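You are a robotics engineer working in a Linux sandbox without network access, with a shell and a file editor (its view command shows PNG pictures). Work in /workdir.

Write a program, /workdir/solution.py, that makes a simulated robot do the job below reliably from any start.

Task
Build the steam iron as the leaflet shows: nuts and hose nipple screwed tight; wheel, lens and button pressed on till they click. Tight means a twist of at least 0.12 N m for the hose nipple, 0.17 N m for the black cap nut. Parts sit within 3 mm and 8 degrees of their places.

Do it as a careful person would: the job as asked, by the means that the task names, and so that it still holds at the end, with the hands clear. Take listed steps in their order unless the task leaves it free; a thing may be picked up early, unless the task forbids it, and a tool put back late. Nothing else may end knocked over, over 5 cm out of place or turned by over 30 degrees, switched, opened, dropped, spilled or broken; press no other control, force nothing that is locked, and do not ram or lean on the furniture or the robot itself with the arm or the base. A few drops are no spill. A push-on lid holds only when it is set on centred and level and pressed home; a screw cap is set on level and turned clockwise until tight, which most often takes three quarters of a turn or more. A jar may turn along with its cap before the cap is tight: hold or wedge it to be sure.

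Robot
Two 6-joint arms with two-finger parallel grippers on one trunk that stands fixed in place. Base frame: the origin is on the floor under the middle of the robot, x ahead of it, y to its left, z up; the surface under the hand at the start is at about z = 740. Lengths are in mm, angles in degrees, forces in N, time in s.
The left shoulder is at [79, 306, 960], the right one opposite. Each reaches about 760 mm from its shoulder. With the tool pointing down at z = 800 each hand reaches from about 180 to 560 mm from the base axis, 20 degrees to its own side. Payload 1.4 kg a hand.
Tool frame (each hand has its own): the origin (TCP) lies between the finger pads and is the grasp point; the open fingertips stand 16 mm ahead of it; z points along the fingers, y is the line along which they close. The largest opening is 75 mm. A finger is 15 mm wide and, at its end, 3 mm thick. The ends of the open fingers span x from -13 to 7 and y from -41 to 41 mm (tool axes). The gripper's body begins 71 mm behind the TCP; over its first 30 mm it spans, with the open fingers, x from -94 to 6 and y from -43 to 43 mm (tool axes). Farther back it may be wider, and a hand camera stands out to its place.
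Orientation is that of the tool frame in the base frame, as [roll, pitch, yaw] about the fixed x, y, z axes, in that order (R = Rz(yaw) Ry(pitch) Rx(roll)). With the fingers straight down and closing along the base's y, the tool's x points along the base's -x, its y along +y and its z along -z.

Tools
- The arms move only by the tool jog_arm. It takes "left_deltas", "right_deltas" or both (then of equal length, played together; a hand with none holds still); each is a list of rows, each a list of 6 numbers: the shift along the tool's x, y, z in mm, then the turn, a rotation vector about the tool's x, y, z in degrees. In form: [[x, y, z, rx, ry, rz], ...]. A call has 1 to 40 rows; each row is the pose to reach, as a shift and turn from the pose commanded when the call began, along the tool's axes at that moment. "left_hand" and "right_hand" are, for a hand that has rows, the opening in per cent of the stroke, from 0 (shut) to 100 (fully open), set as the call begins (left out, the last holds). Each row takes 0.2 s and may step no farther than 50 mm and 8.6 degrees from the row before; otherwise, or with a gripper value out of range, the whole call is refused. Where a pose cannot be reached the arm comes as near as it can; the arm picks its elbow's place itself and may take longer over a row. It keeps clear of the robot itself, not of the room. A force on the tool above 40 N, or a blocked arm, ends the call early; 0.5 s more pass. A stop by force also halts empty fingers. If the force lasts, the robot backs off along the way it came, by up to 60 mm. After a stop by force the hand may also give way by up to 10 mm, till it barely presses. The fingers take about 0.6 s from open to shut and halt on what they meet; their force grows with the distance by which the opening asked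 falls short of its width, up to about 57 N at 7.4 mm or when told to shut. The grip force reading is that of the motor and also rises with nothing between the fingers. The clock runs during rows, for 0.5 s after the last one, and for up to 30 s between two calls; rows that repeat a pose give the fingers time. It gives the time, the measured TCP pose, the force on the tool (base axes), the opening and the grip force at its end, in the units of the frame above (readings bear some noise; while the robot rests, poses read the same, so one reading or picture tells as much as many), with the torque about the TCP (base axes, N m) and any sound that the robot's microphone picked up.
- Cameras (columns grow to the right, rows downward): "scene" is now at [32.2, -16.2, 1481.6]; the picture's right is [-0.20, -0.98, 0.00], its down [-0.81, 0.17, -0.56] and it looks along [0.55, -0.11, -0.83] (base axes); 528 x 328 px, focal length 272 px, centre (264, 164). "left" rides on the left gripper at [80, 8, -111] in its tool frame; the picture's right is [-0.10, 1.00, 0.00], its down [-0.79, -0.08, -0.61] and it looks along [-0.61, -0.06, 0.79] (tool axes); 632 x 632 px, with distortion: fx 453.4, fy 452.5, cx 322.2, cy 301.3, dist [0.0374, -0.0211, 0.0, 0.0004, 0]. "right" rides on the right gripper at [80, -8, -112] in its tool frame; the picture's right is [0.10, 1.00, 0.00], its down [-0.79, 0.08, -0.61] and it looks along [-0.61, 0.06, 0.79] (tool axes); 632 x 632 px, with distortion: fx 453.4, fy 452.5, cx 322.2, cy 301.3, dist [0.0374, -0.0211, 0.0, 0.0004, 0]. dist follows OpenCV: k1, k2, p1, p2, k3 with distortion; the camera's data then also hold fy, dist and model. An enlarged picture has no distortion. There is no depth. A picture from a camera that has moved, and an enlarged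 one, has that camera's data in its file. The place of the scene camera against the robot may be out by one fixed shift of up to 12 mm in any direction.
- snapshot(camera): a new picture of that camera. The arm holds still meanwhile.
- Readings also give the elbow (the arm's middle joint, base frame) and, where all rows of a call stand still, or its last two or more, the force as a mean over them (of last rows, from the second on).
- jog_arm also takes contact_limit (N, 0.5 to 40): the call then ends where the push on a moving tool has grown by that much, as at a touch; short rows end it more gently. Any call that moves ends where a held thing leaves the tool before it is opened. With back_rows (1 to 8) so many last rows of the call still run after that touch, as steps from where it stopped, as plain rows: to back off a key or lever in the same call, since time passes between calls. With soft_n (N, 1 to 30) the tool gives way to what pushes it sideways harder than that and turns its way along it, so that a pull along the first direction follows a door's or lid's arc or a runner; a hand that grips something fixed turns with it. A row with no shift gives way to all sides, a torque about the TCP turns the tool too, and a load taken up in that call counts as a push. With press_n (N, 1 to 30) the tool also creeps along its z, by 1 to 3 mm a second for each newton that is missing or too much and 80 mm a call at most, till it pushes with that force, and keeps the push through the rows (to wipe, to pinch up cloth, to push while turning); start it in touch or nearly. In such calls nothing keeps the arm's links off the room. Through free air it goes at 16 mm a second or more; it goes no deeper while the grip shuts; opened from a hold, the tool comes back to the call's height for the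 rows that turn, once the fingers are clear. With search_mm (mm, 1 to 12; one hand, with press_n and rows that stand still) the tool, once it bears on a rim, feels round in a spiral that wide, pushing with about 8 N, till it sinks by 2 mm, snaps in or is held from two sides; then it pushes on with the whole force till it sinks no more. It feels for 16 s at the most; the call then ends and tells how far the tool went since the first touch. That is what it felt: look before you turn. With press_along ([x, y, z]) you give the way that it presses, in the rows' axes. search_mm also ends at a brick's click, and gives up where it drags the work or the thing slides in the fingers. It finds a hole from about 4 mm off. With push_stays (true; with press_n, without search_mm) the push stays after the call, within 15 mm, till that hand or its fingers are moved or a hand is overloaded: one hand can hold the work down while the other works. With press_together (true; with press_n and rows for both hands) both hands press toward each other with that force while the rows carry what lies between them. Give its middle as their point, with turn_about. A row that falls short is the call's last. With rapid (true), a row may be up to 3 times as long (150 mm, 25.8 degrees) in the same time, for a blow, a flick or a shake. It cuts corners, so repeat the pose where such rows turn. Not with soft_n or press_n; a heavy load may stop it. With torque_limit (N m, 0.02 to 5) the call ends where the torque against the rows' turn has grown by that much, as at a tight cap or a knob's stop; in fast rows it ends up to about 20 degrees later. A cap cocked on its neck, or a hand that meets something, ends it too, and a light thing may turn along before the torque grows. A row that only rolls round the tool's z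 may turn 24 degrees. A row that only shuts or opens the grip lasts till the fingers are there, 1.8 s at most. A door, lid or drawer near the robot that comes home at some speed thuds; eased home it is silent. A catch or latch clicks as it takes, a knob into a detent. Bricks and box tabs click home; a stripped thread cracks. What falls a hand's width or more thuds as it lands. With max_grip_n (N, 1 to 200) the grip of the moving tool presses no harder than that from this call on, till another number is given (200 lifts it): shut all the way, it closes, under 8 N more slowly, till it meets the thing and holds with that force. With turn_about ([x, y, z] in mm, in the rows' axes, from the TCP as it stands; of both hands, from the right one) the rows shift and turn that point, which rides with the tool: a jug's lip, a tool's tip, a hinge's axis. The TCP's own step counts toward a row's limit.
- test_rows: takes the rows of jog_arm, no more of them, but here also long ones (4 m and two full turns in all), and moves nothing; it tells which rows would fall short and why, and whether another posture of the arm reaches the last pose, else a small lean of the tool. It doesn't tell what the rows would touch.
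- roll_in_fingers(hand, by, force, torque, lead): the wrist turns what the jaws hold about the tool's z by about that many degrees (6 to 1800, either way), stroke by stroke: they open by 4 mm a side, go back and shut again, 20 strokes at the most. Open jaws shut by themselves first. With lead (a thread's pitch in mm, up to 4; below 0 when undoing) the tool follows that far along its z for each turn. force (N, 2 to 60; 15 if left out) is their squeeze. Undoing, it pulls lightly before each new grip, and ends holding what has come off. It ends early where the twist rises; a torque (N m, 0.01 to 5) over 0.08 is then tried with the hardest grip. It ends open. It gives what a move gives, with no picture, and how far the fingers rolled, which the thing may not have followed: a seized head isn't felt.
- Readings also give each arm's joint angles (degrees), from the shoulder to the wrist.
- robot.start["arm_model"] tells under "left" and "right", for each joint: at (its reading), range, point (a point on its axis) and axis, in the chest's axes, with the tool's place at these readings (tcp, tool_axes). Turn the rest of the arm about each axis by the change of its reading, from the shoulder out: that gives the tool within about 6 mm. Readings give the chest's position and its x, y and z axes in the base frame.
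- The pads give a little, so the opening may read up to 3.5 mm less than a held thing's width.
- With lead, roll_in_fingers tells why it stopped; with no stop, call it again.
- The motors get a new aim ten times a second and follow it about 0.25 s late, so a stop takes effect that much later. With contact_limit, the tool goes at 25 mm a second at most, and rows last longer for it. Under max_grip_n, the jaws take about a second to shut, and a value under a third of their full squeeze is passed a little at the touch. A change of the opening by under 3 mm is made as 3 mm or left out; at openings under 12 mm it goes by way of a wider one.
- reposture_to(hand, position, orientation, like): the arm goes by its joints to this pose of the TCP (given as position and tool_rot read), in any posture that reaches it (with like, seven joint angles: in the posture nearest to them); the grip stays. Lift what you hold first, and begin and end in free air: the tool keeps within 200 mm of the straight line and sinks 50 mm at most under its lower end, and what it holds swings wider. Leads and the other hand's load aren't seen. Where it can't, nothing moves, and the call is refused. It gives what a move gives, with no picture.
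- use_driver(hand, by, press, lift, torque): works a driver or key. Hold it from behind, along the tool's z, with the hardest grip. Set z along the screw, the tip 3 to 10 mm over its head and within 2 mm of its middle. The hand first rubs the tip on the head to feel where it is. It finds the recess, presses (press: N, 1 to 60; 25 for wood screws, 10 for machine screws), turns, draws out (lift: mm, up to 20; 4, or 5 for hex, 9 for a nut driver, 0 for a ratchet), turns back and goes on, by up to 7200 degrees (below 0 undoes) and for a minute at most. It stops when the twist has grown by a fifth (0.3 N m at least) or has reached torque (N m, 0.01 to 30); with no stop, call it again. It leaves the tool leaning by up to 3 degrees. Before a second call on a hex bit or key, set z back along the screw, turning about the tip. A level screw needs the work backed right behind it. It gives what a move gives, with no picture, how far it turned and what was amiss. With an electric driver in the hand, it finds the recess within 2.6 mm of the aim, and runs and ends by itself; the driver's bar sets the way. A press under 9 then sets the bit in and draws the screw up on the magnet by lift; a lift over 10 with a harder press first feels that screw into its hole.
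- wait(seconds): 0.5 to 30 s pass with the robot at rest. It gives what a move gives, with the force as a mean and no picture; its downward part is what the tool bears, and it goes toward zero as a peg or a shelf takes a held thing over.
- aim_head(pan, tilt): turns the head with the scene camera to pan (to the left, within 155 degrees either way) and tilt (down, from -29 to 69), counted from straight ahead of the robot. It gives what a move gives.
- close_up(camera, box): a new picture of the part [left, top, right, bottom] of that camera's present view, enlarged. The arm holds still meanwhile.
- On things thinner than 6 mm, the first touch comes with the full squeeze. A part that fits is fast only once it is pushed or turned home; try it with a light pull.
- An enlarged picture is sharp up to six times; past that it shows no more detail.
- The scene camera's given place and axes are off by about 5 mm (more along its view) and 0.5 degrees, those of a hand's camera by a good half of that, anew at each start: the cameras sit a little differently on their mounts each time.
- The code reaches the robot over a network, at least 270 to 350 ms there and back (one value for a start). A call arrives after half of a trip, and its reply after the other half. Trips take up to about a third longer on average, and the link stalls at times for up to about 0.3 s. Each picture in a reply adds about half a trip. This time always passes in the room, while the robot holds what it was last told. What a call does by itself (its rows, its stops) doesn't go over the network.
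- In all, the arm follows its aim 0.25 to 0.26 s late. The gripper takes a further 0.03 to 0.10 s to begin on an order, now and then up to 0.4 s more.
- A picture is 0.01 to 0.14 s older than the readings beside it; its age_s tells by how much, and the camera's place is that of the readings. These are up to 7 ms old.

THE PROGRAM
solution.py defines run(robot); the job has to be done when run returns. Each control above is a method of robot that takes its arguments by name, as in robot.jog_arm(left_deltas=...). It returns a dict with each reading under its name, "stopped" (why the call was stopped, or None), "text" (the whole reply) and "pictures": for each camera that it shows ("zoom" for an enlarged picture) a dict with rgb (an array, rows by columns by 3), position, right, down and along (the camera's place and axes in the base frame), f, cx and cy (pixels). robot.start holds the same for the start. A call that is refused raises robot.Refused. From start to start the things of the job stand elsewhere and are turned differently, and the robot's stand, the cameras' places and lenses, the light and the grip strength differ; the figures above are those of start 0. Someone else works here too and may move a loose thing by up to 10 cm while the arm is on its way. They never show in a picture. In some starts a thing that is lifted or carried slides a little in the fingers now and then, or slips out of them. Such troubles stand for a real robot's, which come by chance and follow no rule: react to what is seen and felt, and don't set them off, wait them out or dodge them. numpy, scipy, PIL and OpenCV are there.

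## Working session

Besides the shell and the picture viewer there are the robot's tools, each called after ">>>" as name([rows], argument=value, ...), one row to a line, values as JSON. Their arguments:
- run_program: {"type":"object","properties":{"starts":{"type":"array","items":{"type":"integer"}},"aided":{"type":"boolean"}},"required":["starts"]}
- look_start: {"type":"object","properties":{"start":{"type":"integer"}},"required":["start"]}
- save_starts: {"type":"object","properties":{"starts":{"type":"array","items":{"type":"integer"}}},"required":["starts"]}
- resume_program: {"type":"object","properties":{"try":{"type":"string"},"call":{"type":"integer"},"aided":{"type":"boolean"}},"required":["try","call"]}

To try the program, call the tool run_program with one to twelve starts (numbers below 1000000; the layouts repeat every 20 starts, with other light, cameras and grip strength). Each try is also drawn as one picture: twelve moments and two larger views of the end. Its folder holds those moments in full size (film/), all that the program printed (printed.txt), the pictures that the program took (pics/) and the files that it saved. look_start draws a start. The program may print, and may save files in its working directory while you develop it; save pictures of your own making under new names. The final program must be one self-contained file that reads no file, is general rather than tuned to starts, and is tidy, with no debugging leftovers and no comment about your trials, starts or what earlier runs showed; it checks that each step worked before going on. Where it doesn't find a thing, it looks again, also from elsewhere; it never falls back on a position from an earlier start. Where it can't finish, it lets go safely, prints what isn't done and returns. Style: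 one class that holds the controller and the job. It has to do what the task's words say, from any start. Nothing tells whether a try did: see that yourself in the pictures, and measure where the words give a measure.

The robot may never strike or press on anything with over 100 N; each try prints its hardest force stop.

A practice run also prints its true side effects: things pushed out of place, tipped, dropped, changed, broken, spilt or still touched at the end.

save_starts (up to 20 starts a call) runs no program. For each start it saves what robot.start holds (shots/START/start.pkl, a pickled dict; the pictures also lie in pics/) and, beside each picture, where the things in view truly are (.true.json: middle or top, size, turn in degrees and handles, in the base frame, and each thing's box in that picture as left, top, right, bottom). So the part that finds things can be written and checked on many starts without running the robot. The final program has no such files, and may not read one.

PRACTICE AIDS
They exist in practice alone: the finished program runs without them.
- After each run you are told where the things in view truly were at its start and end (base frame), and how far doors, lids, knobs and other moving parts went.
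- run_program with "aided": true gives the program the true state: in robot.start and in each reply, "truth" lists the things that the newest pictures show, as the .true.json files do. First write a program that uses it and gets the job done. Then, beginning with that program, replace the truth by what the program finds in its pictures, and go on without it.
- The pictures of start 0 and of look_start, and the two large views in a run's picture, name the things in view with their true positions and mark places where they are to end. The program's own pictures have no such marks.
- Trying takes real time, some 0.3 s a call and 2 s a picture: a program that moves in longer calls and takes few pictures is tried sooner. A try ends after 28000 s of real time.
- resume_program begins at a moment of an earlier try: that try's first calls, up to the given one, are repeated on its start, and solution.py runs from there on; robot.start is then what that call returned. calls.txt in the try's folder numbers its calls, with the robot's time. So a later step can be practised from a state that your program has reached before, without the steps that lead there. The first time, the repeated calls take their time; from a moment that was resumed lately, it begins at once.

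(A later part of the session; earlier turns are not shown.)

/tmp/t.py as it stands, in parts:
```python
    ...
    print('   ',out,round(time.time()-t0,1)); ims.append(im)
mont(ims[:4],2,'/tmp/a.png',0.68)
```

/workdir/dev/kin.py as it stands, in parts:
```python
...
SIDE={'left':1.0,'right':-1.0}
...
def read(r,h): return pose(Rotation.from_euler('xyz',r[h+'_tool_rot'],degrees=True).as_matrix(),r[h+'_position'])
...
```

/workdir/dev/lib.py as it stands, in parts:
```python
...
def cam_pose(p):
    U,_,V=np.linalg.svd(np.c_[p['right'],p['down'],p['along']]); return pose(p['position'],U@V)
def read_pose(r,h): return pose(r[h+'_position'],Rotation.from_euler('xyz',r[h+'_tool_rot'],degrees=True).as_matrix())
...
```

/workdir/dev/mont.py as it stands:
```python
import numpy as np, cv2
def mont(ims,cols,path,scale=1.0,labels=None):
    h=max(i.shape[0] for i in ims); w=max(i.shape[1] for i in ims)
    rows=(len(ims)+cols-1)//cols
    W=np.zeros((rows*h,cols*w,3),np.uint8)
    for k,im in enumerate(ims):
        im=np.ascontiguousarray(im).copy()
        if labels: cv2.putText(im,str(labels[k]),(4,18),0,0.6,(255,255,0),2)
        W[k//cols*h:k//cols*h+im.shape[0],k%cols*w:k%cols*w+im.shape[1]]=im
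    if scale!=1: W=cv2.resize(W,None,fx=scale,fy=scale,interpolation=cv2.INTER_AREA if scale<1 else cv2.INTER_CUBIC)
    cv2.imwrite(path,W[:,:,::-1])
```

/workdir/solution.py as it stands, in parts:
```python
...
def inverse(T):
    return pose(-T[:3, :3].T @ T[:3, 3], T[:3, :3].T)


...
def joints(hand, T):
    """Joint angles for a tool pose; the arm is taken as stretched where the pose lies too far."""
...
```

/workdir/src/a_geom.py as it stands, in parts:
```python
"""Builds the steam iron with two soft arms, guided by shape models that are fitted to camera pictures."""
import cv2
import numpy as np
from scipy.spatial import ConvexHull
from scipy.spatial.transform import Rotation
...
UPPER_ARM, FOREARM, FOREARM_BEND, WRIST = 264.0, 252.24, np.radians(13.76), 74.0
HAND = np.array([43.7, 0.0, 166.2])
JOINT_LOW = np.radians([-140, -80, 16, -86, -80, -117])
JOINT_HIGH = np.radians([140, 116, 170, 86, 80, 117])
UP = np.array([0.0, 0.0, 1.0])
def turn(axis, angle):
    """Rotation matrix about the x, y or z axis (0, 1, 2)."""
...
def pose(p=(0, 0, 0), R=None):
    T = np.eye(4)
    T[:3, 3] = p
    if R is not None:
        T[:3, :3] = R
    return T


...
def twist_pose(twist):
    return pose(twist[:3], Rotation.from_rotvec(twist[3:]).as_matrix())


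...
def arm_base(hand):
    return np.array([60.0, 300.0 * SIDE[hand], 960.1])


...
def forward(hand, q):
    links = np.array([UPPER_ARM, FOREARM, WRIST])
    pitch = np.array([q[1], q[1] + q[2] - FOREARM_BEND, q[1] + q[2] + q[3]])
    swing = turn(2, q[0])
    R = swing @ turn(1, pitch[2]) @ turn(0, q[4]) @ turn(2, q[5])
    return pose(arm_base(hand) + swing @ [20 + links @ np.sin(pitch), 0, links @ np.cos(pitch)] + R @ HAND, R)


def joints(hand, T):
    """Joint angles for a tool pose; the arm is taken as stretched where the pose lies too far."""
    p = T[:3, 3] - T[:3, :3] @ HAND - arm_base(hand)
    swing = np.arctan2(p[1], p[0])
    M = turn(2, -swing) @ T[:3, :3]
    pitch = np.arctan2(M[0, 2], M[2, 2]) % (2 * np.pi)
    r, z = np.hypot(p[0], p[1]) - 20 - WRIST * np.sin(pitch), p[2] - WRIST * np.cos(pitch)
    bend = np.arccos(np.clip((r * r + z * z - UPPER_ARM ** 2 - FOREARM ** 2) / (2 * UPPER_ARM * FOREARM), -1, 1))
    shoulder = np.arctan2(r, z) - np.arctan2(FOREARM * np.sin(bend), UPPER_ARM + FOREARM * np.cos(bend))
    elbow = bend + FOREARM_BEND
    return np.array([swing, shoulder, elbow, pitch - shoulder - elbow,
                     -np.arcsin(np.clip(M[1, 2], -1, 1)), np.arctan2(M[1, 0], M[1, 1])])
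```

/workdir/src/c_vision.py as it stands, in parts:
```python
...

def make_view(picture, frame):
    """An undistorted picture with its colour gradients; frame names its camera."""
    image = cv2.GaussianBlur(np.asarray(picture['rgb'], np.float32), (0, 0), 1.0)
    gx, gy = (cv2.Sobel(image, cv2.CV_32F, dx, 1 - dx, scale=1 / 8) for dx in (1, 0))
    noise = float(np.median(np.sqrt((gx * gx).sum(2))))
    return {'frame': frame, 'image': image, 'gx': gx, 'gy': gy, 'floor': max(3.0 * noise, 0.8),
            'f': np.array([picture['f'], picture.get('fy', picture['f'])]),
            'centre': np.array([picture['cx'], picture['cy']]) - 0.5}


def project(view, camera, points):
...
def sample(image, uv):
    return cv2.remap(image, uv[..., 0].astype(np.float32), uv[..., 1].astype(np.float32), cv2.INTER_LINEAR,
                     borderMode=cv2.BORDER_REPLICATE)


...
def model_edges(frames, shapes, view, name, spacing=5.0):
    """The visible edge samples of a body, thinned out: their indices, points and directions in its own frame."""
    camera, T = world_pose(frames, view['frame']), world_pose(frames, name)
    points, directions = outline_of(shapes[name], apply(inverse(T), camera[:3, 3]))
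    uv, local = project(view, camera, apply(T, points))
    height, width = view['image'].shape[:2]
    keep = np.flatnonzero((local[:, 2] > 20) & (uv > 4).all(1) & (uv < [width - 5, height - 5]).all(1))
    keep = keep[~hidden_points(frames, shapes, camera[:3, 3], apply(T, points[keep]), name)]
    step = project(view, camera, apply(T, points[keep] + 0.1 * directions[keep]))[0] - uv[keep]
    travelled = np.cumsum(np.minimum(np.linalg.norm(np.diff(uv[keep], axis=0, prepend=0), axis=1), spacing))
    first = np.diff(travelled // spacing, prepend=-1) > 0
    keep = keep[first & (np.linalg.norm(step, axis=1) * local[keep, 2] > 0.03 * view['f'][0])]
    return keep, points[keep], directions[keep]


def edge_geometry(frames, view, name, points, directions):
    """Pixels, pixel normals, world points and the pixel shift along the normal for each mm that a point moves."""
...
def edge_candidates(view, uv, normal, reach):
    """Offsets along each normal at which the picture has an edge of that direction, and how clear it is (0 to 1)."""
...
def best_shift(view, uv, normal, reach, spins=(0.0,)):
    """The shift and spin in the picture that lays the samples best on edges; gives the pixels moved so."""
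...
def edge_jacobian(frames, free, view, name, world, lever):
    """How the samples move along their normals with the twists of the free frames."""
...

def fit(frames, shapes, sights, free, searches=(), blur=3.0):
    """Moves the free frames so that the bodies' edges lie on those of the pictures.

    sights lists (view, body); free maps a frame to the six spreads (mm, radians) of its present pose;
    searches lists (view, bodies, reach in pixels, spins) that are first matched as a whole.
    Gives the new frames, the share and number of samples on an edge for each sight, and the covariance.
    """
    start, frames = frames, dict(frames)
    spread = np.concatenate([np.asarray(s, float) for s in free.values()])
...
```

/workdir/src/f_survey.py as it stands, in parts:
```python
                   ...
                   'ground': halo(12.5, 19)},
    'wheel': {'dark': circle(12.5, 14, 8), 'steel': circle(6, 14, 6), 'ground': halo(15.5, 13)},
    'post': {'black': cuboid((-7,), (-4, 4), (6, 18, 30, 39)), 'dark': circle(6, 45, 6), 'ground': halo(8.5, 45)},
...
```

View /tmp/a.png

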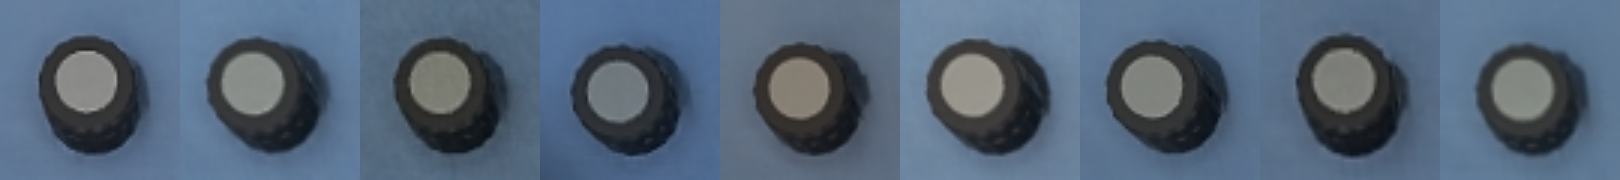

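```bash
cd /workdir/dev && sed -i "s/'wheel': {'dark': circle(12.5, 14, 8), 'steel': circle(6, 14, 6),/'wheel': {'steel': circle(6, 14, 6), 'dark': circle(12.5, 14, 8),/" ../src/f_survey.py && cp /tmp/t.py t_survey.py && sed -i 's/mont(ims\[:4\],2/mont([ims[7][:600,700:]],1/; s/0.68)/1.0)/' t_survey.py && python3 t_survey.py
```

```text
import 0.4971287250518799
0 edge [ 314.02 -101.5 ] -0.2 leaf [ 704.15 -118.5 ] -2.2 [(array([ 505., -455.]), np.float64(-178.0)), (array([511., 205.]), np.float64(180.0))]
     sole:1.00*0.73,0.75*0.35 cove:0.82*0.80,0.60*0.50 plat:1.00*0.80,0.86*0.74 hand:1.00*0.85,1.00*0.73 elem:1.00*0.78 ther:0.96*0.74,0.40*0.76 whee:1.00*0.78 post:1.00*0.85,1.00*0.83,0.52*0.43 nut:1.00*0.73,1.00*0.73 nipp:1.00*0.62,0.44*0.66 spac:1.00*0.84,1.00*0.83 lens:1.00*0.78 butt:1.00*0.78,0.42*0.78 fuse:1.00*0.78 wash:1.00*0.73,1.00*0.70,0.35*0.37 1.9
10 edge [270.2 102. ] -0.2 leaf [664.64 130.  ] -0.6 [(array([462., 431.]), np.float64(-176.0)), (array([ 487., -164.]), np.float64(-0.0))]
     sole:1.00*0.80,0.77*0.39 cove:0.93*0.78,0.64*0.49 plat:1.00*0.80,0.84*0.76 hand:1.00*0.84,1.00*0.75 elem:1.00*0.77 ther:1.00*0.60,0.38*0.61 whee:1.00*0.80,0.17*0.33 post:1.00*0.80,1.00*0.77,0.40*0.38 nut:1.00*0.72,1.00*0.71 nipp:0.88*0.61,0.36*0.61 spac:1.00*0.76,1.00*0.73 lens:1.00*0.75 butt:1.00*0.79,0.33*0.79 fuse:1.00*0.64 wash:1.00*0.80,1.00*0.78,0.39*0.71 2.0
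13 edge [315.05  40.  ] 0.3 leaf [710.54  68.  ] 4.4 [(array([ 501., -265.]), np.float64(-177.0)), (array([516., 318.]), np.float64(180.0))]
     sole:1.00*0.77,0.80*0.38 cove:0.87*0.76,0.64*0.46 plat:1.00*0.79,0.85*0.76 hand:0.84*0.80,0.84*0.67 elem:1.00*0.70 ther:1.00*0.57,0.38*0.58 whee:1.00*0.79 post:1.00*0.82,1.00*0.81,0.41*0.41 nut:1.00*0.73,1.00*0.72 nipp:0.88*0.65,0.38*0.64 spac:1.00*0.79,1.00*0.76 lens:1.00*0.73 butt:1.00*0.78,0.42*0.78 fuse:1.00*0.64 wash:1.00*0.74,1.00*0.74,0.36*0.69 2.0
15 edge [190.45  -6.  ] -0.1 leaf [565.35  -9.  ] -0.2 [(array([361., 340.]), np.float64(-176.0)), (array([ 382., -310.]), np.float64(-178.0))]
     sole:1.00*0.81,0.97*0.39 cove:1.00*0.80,0.65*0.45 plat:1.00*0.82,0.82*0.78 hand:1.00*0.85,1.00*0.74 elem:0.95*0.77 ther:0.88*0.64,0.38*0.64 whee:1.00*0.81,0.33*0.59 post:1.00*0.84,1.00*0.81,0.47*0.45 nut:1.00*0.82,1.00*0.73 nipp:0.88*0.61,0.36*0.60 spac:1.00*0.79,1.00*0.78 lens:1.00*0.78 butt:1.00*0.75,0.42*0.75 fuse:1.00*0.74 wash:1.00*0.85,1.00*0.85,0.36*0.34 1.8
17 edge [224.91  32.  ] 0.3 leaf [623.96  26.5 ] -0.9 [(array([ 420., -268.]), np.float64(-177.0)), (array([424., 343.]), np.float64(-171.0))]
     sole:1.00*0.78,0.95*0.43 cove:0.96*0.80,0.63*0.45 plat:1.00*0.78,0.85*0.75 hand:0.98*0.80,0.92*0.64 elem:0.90*0.65 ther:1.00*0.72,0.49*0.72 whee:1.00*0.80,0.20*0.54 post:1.00*0.82,1.00*0.79,0.56*0.38 nut:1.00*0.75,1.00*0.72 nipp:0.88*0.60,0.42*0.61 spac:1.00*0.83,1.00*0.82 lens:1.00*0.73 butt:1.00*0.73,0.29*0.73 fuse:1.00*0.69 wash:1.00*0.83,1.00*0.82,0.36*0.68 1.7
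2 edge [273.07 113.5 ] -0.4 leaf [664.55 126.5 ] -2.3 [(array([ 469., -154.]), np.float64(-2.0)), (array([473., 468.]), np.float64(-5.0))]
     sole:0.97*0.78,0.89*0.38 cove:0.97*0.79,0.64*0.48 plat:1.00*0.79,0.85*0.74 hand:0.99*0.84,0.99*0.74 elem:1.00*0.80 ther:1.00*0.64,0.36*0.66 whee:1.00*0.81,0.23*0.35 post:1.00*0.77,0.93*0.76,0.39*0.45 nut:1.00*0.74,1.00*0.70,0.16*0.57 nipp:0.99*0.62,0.38*0.60 spac:1.00*0.77,1.00*0.77 lens:1.00*0.74 butt:1.00*0.74,0.42*0.76 fuse:0.93*0.71 wash:1.00*0.82,1.00*0.78,0.36*0.71 1.7
4 edge [215.13 102.5 ] 0.2 leaf [620.79 127.5 ] -0.6 [(array([ 417., -238.]), np.float64(-6.0)), (array([427., 443.]), np.float64(-1.0))]
     sole:1.00*0.78,0.75*0.47 cove:0.91*0.79,0.61*0.45 plat:1.00*0.81,0.85*0.77 hand:1.00*0.85,1.00*0.73 elem:1.00*0.77 ther:1.00*0.66,0.38*0.67 whee:1.00*0.81,0.21*0.54 post:1.00*0.86,0.93*0.83,0.41*0.53 nut:1.00*0.77,1.00*0.70 nipp:1.00*0.59,0.29*0.47 spac:1.00*0.82,1.00*0.80 lens:1.00*0.77 butt:1.00*0.76,0.42*0.77 fuse:1.00*0.58 wash:1.00*0.80,1.00*0.75,0.32*0.69 1.5
6 edge [372.6 -83.5] 0.2 leaf [789.64 -86.5 ] -0.6 [(array([572., 246.]), np.float64(-174.0)), (array([ 597., -423.]), np.float64(-4.0))]
     sole:1.00*0.75,0.66*0.27 cove:0.62*0.52,0.42*0.32 plat:1.00*0.80,0.85*0.74 hand:0.85*0.85,0.81*0.72 elem:1.00*0.80 ther:0.86*0.50,0.42*0.37 whee:1.00*0.80,0.19*0.29 post:1.00*0.82,1.00*0.81,0.41*0.36 nut:1.00*0.76,1.00*0.76,0.18*0.23 nipp:1.00*0.61,0.45*0.64 spac:1.00*0.78,1.00*0.78,0.16*0.22 lens:1.00*0.77 butt:1.00*0.77,0.39*0.70 fuse:1.00*0.61 wash:1.00*0.78,1.00*0.76,0.39*0.43 1.6
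8 edge [225.64 -33.  ] -0.4 leaf [ 629.57 -115.  ] -5.4 [(array([ 411., -324.]), np.float64(0.0)), (array([417., 265.]), np.float64(-178.0))]
     sole:1.00*0.80,0.88*0.41 cove:1.00*0.76,0.61*0.45 plat:0.98*0.81,0.85*0.78 hand:1.00*0.83,1.00*0.73 elem:0.95*0.77 ther:1.00*0.66,0.38*0.37 whee:1.00*0.74 post:1.00*0.83,1.00*0.81,0.52*0.51 nut:1.00*0.77,1.00*0.77 nipp:0.88*0.57,0.38*0.60 spac:1.00*0.75,1.00*0.72 lens:1.00*0.68 butt:1.00*0.71,0.28*0.72 fuse:1.00*0.69 wash:1.00*0.85,1.00*0.83,0.36*0.75 1.4
```

View /tmp/a.png

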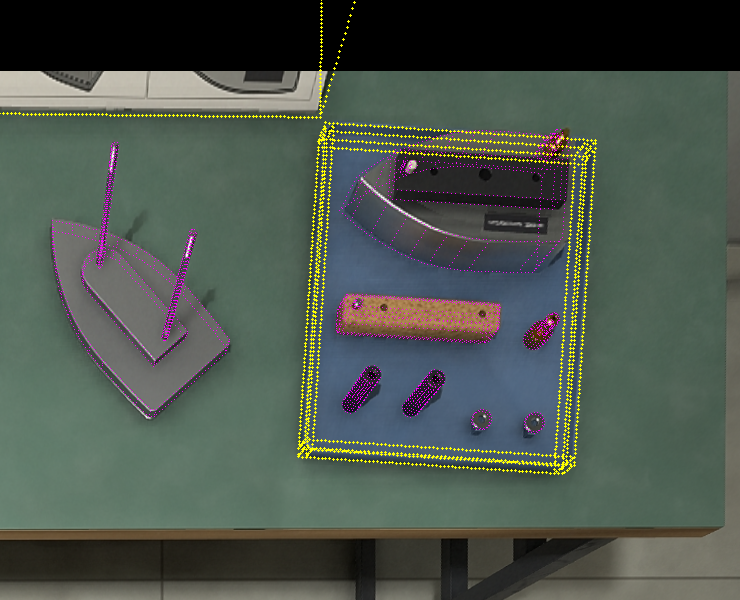

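```bash
cd /workdir && sed -n 1,14p dev/kin.py; sed -n '/^def run/,$p' solution.py | head -70; python3 - <<'EOF'
import sys; sys.path.insert(0,'/workdir/dev')
from lib import *
for s in (0,1,5):
    r=pickle.load(open(f'/workdir/shots/{s}/start.pkl','rb'))
    for h in SIDE: print(np.degrees(joints(h,read_pose(r,h))), r[h+'_joint angles'], (inverse(read_pose(r,h))@cam_pose(r['pictures'][h]))[:3,3])
print([k for k in r]); print({k:v for k,v in r['pictures']['left'].items() if k!='rgb'}); print(r['arm_model']['left'])
EOF
```

```text
import numpy as np
from scipy.spatial.transform import Rotation
SIDE={'left':1.0,'right':-1.0}
UPPER, FORE, FORE_BEND, WRIST, HAND, HAND_OFF = 264.0, 252.24, np.radians(13.76), 74.0, 166.2, 43.7
def rot(v): return Rotation.from_rotvec(v).as_matrix()
def rotvec(R): return Rotation.from_matrix(R).as_rotvec()
def Rz(a): c,s=np.cos(a),np.sin(a); return np.array([[c,-s,0],[s,c,0],[0,0,1.]])
def Ry(a): c,s=np.cos(a),np.sin(a); return np.array([[c,0,s],[0,1.,0],[-s,0,c]])
def Rx(a): c,s=np.cos(a),np.sin(a); return np.array([[1.,0,0],[0,c,-s],[0,s,c]])
def pose(R=None,p=(0,0,0)):
    T=np.eye(4)
    if R is not None: T[:3,:3]=R
    T[:3,3]=p; return T
def inv(T): return pose(T[:3,:3].T,-T[:3,:3].T@T[:3,3])
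def run(robot):
    cmd={}; log=[]; pics={}
    def rep(h,T): cmd[h]=T; return robot.reposture_to(hand=h,position=[float(v) for v in T[:3,3]],orientation=euler(T))
    for h,s in SIDE.items(): rep(h,tool_pose([120,s*600,950],s*np.radians(78)))
    robot.aim_head(pan=0,tilt=58)
    p=robot.snapshot(camera='scene')['pictures']['scene']; pics['full']=p
    C=pose(p['position'],np.c_[p['right'],p['down'],p['along']])
    P=apply(inverse(C),[(x,y,744) for x in (190,830) for y in (-680,680)]); uv=P[:,:2]/P[:,2:]*p['f']+[p['cx'],p['cy']]
    lo,hi=np.maximum(uv.min(0),0),np.minimum(uv.max(0),[528,328]); size=np.array([528,328])/4
    n=np.ceil((hi-lo)/(size-3)).astype(int)
    for v in np.linspace(lo[1],hi[1]-size[1],n[1]):
        for u in np.linspace(lo[0],hi[0]-size[0],n[0]):
            pics[(u,v)]=robot.close_up(camera='scene',box=[float(x) for x in (u,v,u+size[0],v+size[1])])['pictures']['zoom']
    rng=np.random.default_rng(int(p['f']*10))
    def go(tag,Q,hold):
        rows={h:[row(cmd[h],forward(h,q)) for q in list(Q[h])+[Q[h][-1]]*hold] for h in SIDE}
        r=robot.jog_arm(left_deltas=rows['left'],right_deltas=rows['right'])
        for h in SIDE: cmd[h]=forward(h,Q[h][-1])
        log.append((tag,{h:Q[h][-1] for h in SIDE},{k:v for k,v in r.items() if k not in('text','pictures')}))
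    q={}
    for h,s in SIDE.items():
        T=tool_pose([rng.uniform(330,400),s*rng.uniform(190,260),930],-s*np.radians(rng.uniform(0,60))); rep(h,T); q[h]=joints(h,T)
    for step,count in((0.3,9),(0.1,8),(-0.3,9),(-0.1,8)):
        for k in range(count):
            q={h:q[h]+np.radians(step)*np.array([1,-1,1,1,1,1]) for h in SIDE}; go('s%g'%step,{h:[q[h]] for h in SIDE},1)
        go('w',{h:[q[h]] for h in SIDE},4)
    for k in range(3):
        q0={h:q[h]+np.radians(rng.uniform(-2,2,6)) for h in SIDE}
        go('pre',{h:[q0[h]] for h in SIDE},2)
        amp=np.repeat(np.linspace(1.5,0.4,10)*(-1)**np.arange(10),2 if k else 1)
        go('dither%d'%k,{h:[q0[h]+np.radians(a)*np.array([.5,1,-1,1,1,1]) for a in amp]+[q0[h]] for h in SIDE},2)
    pickle.dump((pics,log),open('data.pkl','wb'))
[ 18.92   7.19 101.96  71.96  -0.79  18.31] [-18.9, 7.3, 0.0, 101.9, 72.0, 90.7, -18.3] [  80.37    7.99 -111.15]
[13.83 10.37 97.95 71.61 -0.7  13.33] [13.8, 10.4, 0.0, 97.9, 71.6, 89.3, 13.4] [  81.57   -7.33 -111.66]
[-28.51  10.99  90.21  78.65   0.71 -27.81] [28.5, 11.1, 0.0, 90.1, 78.7, 89.3, 27.8] [  80.1     7.57 -111.22]
[17.82 15.65 91.4  72.94  0.63 17.12] [17.8, 15.7, 0.0, 91.3, 73.0, 90.7, 17.1] [  80.81   -9.08 -111.49]
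[-40.97  10.69  88.76  80.33  -0.05 -40.57] [40.9, 10.8, 0.0, 88.6, 80.4, 90.1, 40.5] [  79.87    8.05 -111.29]
[28.39 11.26 96.89 71.66 -0.58 27.9 ] [28.4, 11.4, 0.0, 96.7, 71.8, 89.4, 27.8] [  80.37   -6.63 -112.04]
['stopped', 'text', 'clock', 'left_position', 'left_tool_rot', 'left_ft_force', 'left_ft_torque', 'left_gripper_width', 'left_gripper_force', 'left_joint angles', 'left_elbow', 'right_position', 'right_tool_rot', 'right_ft_force', 'right_ft_torque', 'right_gripper_width', 'right_gripper_force', 'right_joint angles', 'right_elbow', 'chest position', 'chest axes', 'head pan, tilt', 'pictures', 'arm_model']
{'position': array([ 178.9,   98.5, 1109.1]), 'right': array([ 0.11,  0.99, -0.  ]), 'down': array([ 0.78, -0.08,  0.61]), 'along': array([ 0.61, -0.07, -0.79]), 'f': 453.4, 'cx': 322.2, 'cy': 301.3, 'fy': 452.5, 'dist': array([ 0.04, -0.02,  0.  ,  0.  ,  0.  ]), 'model': 'radial', 'age_s': 0.042}
{'at': [40.94, 10.8, 0.0, 88.6, 80.4, 90.08, 40.51], 'range': [[-148.0, 173.0], [-88.0, 118.0], [0.0, 0.0], [2.0, 175.0], [-88.0, 88.0], [2.0, 178.0], [-118.0, 118.0]], 'point': [[60.0, 300.0, -40.9], [75.1, 286.9, 0.0], [75.1, 286.9, 0.0], [112.5, 254.5, 259.3], [302.5, 89.6, 278.5], [332.5, 63.6, 204.6], [302.8, 89.5, 169.2]], 'axis': [[0.0, 0.0, -1.0], [0.6552, 0.7554, 0.0], [0.0, 0.0, 0.0], [0.6552, 0.7554, 0.0], [0.6552, 0.7554, 0.0], [0.7554, -0.6552, 0.0034], [-0.0035, 0.0011, 1.0]], 'slides': [False, False, False, False, False, False, False], 'tcp': [259.3, 89.6, 38.0], 'tool_axes': [[-1.0, 0.0074, -0.0035], [0.0074, 1.0, -0.0011], [0.0035, -0.0011, -1.0]]}
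```

```bash
cd /workdir && python3 - <<'EOF'
p='src/a_geom.py'; s=open(p).read()
i=s.index('def joints(hand, T):')
s=s[:i]+'''def joints(hand, T):
    """Joint angles for tool poses; the arm is taken as stretched where a pose lies too far."""
    R = T[..., :3, :3]
    x, y, z = np.moveaxis(T[..., :3, 3] - R @ HAND - arm_base(hand), -1, 0)
    swing = np.arctan2(y, x)
    c, s = np.cos(swing)[..., None], np.sin(swing)[..., None]
    ahead, aside = c * R[..., 0, :] + s * R[..., 1, :], c * R[..., 1, :] - s * R[..., 0, :]
    pitch = np.arctan2(ahead[..., 2], R[..., 2, 2]) % (2 * np.pi)
    r, z = np.hypot(x, y) - 20 - WRIST * np.sin(pitch), z - WRIST * np.cos(pitch)
    bend = np.arccos(np.clip((r * r + z * z - UPPER_ARM ** 2 - FOREARM ** 2) / (2 * UPPER_ARM * FOREARM), -1, 1))
    shoulder = np.arctan2(r, z) - np.arctan2(FOREARM * np.sin(bend), UPPER_ARM + FOREARM * np.cos(bend))
    elbow = bend + FOREARM_BEND
    return np.stack([swing, shoulder, elbow, pitch - shoulder - elbow,
                     -np.arcsin(np.clip(aside[..., 2], -1, 1)), np.arctan2(aside[..., 0], aside[..., 1])], -1)


def strain(q):
    """Grows from 0 as joints come near their limits, and is infinite beyond them."""
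    room = np.minimum(q - JOINT_LOW, JOINT_HIGH - q) / np.radians([10, 10, 22, 10, 10, 14])
    return np.where(room < 0, np.inf, 3 * np.clip(1 - room, 0, 1) ** 2).sum(-1)


def lifted(T, height):
    return pose((0, 0, height)) @ T


def gap(A, B):
    """The shift and the turn from pose A to pose B, along the base's axes."""
    return np.r_[B[:3, 3] - A[:3, 3], Rotation.from_matrix(B[:3, :3] @ A[:3, :3].T).as_rotvec()]


def nudged(T, change):
    return pose(T[:3, 3] + change[:3], Rotation.from_rotvec(change[3:]).as_matrix() @ T[:3, :3])


def span(change):
    """The length of a shift or, if that takes longer, of a turn."""
    return max(np.linalg.norm(change[:3]), 330 * np.linalg.norm(change[3:]))


def line(A, B):
    change = gap(A, B)
    return [nudged(A, share * change) for share in np.linspace(0, 1, int(span(change) / 8) + 2)]


def slopes(function, x):
    """How the pose that function gives shifts and turns with each of its arguments."""
    T = function(x)
    return np.array([gap(T, function(x + step)) for step in 1e-4 * np.eye(len(x))]).T / 1e-4


def paced(hand, path, speed, last):
    """Picks a joint goal for each row from a dense path: speed mm apart at most, slowing to last at the end."""
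    tools = [forward(hand, q) for q in path]
    lengths = np.cumsum([0] + [span(gap(A, B)) + 1e-6 for A, B in zip(tools, tools[1:])])
    marks, step = [lengths[-1]], last
    while marks[-1] > 1.2 * step:
        marks.append(marks[-1] - step)
        step = min(1.7 * step, speed, 6 + 0.45 * marks[-1])
    return list(np.array([np.interp(marks[::-1], lengths, angles) for angles in np.transpose(path)]).T)
'''
s=s.replace("JOINT_LOW = np.radians([-140, -80, 16, -86, -80, -117])\nJOINT_HIGH = np.radians([140, 116, 170, 86, 80, 117])",
"JOINT_LOW = np.radians([-135, -75, 28, -84, -78, -114])\nJOINT_HIGH = np.radians([135, 112, 165, 84, 78, 114])")
s=s.replace("import cv2\n","import itertools\n\nimport cv2\n")
open(p,'w').write(s)

p='src/c_vision.py'; s=open(p).read()
i=s.index('def fit(')
s=s[:i]+'''def spread(*sizes):
    """A covariance from three spreads in mm and three in degrees."""
    return np.diag(np.r_[sizes[:3], np.radians(sizes[3:])] ** 2 + 1e-10)


# For each round of matching, the widths within which an edge counts: (pixels, mm), narrowing.
ROUNDS = (((4.5, 0.7), (3.5, 0.5), (3.0, 0.4)), ((3.0, 0.35), (2.5, 0.25), (2.0, 0.15)),
          ((2.0, 0.12), (1.4, 0.1), (1.1, 0.08), (1.1, 0.08)))


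def fit(frames, shapes, sights, free, searches=()):
    """Moves the free frames so that the bodies' edges lie on those of the pictures.

    sights lists (view, body); free maps a frame to the covariance of its present pose, in its own axes;
    searches lists (view, bodies, reach in pixels, spins) that are first matched as a whole, one after the other.
    Gives the new frames, the share and number of samples on an edge for each sight, and the new covariances.
    """
    start, frames = frames, dict(frames)
    prior = block_diag(*(np.linalg.inv(doubt) for doubt in free.values()))
    state = np.zeros(len(prior))

    def solve(rows):
        H, g = prior, -prior @ state
        for J, target, weight in rows:
            H = H + J.T @ (J * weight[:, None])
            g = g + J.T @ (target * weight)
        return np.linalg.solve(H, g), H

    def advance(step):
        state[:] += step
        for k, frame in enumerate(free):
            frames[frame] = (start[frame][0], start[frame][1] @ twist_pose(state[6 * k:6 * k + 6]))

    def linearise(view, name, edges):
        uv, normal, world, lever = edge_geometry(frames, view, name, *edges)
        return uv, normal, edge_jacobian(frames, free, view, name, world, lever), np.linalg.norm(lever, axis=1)

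    goals = {}
    for view, names, reach, spins in searches:
        seen = [(name, model_edges(frames, shapes, view, name)) for name in names]
        lines = [linearise(view, name, edges) for name, edges in seen]
        if sum(len(uv) for uv, *_ in lines) <= 8:
            continue
        moved = best_shift(view, *(np.vstack([found[k] for found in lines]) for k in (0, 1)), reach, spins)
        for (name, edges), goal in zip(seen, np.split(moved, np.cumsum([len(uv) for uv, *_ in lines]))):
            goals[id(view), name] = (view, name, edges, goal)
        for _ in range(2):
            rows = []
            for seen_in, name, edges, goal in goals.values():
                uv, normal, J, scale = linearise(seen_in, name, edges)
                rows.append((J, ((goal - uv) * normal).sum(1), 1 / (50 + 4 * scale ** 2)))
            advance(solve(rows)[0])

    for widths in ROUNDS:
        found = []
        for view, name in sights:
            uv, normal, J, scale = linearise(view, name, model_edges(frames, shapes, view, name))
            reach = int(2.5 * np.hypot(widths[0][0], widths[0][1] * scale.max(initial=0))) + 2
            found.append((J, *(edge_candidates(view, uv, normal, reach) if len(uv) else (J, J)), scale))
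        step = np.zeros(len(state))
        for pixels, mm in widths:
            rows, support = [], []
            for J, offsets, clarity, scale in found:
                width2 = pixels ** 2 + (mm * scale) ** 2
                match = clarity * np.exp(-0.5 * (offsets - (J @ step)[:, None]) ** 2 / width2[:, None])
                total = match.sum(1)
                share = total / (total + 0.12)
                target = (match * offsets).sum(1) / np.maximum(total, 1e-9)
                rows.append((J, target, share / (0.4 * width2 + (0.2 * scale) ** 2)))
                support.append((float(share.mean()) if len(share) else 0.0, len(share)))
            step, H = solve(rows)
        advance(step)
    doubt = np.linalg.inv(H)
    return frames, support, {frame: doubt[6 * k:6 * k + 6, 6 * k:6 * k + 6] for k, frame in enumerate(free)}
'''
s=s.replace("thinned out: their indices, points and directions in its own frame","thinned out: their points and directions in its own frame").replace("    return keep, points[keep], directions[keep]","    return points[keep], directions[keep]")
s=s.replace('''def make_view(picture, frame):
    """An undistorted picture with its colour gradients; frame names its camera."""
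    image = cv2.GaussianBlur(np.asarray(picture['rgb'], np.float32), (0, 0), 1.0)
''','''def make_view(picture, frame):
    """An undistorted picture with its colour gradients; frame names its camera."""
    f, centre = np.array([picture['f'], picture.get('fy', picture['f'])]), np.array([picture['cx'], picture['cy']]) - 0.5
    image = np.asarray(picture['rgb'], np.float32)
    if 'dist' in picture:
        lens = np.array([[f[0], 0, centre[0]], [0, f[1], centre[1]], [0, 0, 1]])
        maps = cv2.initUndistortRectifyMap(lens, np.asarray(picture['dist'], float), None, lens, image.shape[1::-1], cv2.CV_32FC2)
        image = sample(image, maps[0])
    image = cv2.GaussianBlur(image, (0, 0), 1.0)
''').replace('''    return {'frame': frame, 'image': image, 'gx': gx, 'gy': gy, 'floor': max(3.0 * noise, 0.8),
            'f': np.array([picture['f'], picture.get('fy', picture['f'])]),
            'centre': np.array([picture['cx'], picture['cy']]) - 0.5}''','''    return {'frame': frame, 'image': image, 'gx': gx, 'gy': gy, 'floor': max(3.0 * noise, 0.8), 'f': f, 'centre': centre}''')
open(p,'w').write(s)
p='src/a_geom.py'; s=open(p).read()
s=s.replace("from scipy.spatial import ConvexHull","from scipy.linalg import block_diag\nfrom scipy.spatial import ConvexHull")
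open(p,'w').write(s)
EOF
cat dev/cal_finger.py | head -30
```

```text
from calib import *
ZO=[16,0,-12,-30,-48]; ZI=[16,6,-5,-18,-32]
D=dict(outer=[2.,4.,6.5,13.5,20.5],inner=[-5.,-13.,-20.,-28.,-37.],tip=[15.5,15.5])
def fing(D,w):
    out=[]
    for s in(1,-1):
        o=[(6.5,s*(w/2+y),z) for y,z in zip(D['outer'],[D['tip'][0]]+ZO[1:])]; i=[(x,s*w/2,z) for x,z in zip(D['inner'],[D['tip'][1]]+ZI[1:])]
        out.append(wire(o[::-1]+[(6.5,s*w/2,D['tip'][0])]+i))
    return join(*out)
builder=lambda D:{w:fing(D,w) for w in(75,40)}
P=[]
def add(h,items):
    fr={'f%d'%w:(None,np.eye(4)) for w,_,_ in items}; fr['cam']=(None,items[0][2]); V=[make_view(p,'cam') for w,p,_ in items]
    P.append(dict(h=h,frames=fr,bodies={'f%d'%w:w for w,_,_ in items},sights=[(v,'f%d'%w) for v,(w,_,_) in zip(V,items)],free={'cam':[2.5]*3+[.006]*3},searches=[(V[0],['f75'],30,(0,))]))
for h in SIDE:
    for i in range(20):
        s=pickle.load(open(f'/workdir/shots/{i}/start.pkl','rb')); p=undist(s['pictures'][h]); add(h,[(75,p,inverse(read_pose(s,h))@cam_pose(p))])
    for r in (1,21,41):
        pics=pickle.load(open(f'/workdir/runs/006_start{r}/data.pkl','rb'))
        add(h,[(w,pics[f'fing_{h}_{w}'],inverse(read_pose(pics[f'fing_{h}_{w}']['read'],h))@cam_pose(pics[f'fing_{h}_{w}'])) for w in(75,40)]); del pics
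calibrate(D,list(D),builder,P,5,1.5)
for h in SIDE:
    d=np.array([np.r_[p['fitted']['cam'][1][:3,3]-p['frames']['cam'][1][:3,3],np.degrees(pose_twist(inverse(p['frames']['cam'][1])@p['fitted']['cam'][1])[3:])] for p in P if p['h']==h]); print(h,d.mean(0),d.std(0)); print(d[[1,20,21,22]])
mont([draw(p['fitted'],p['shapes'],*[p['sights'][-1][0],[p['sights'][-1][1]]])[180:500] for p in P[::9]],3,'/tmp/a.png')
```

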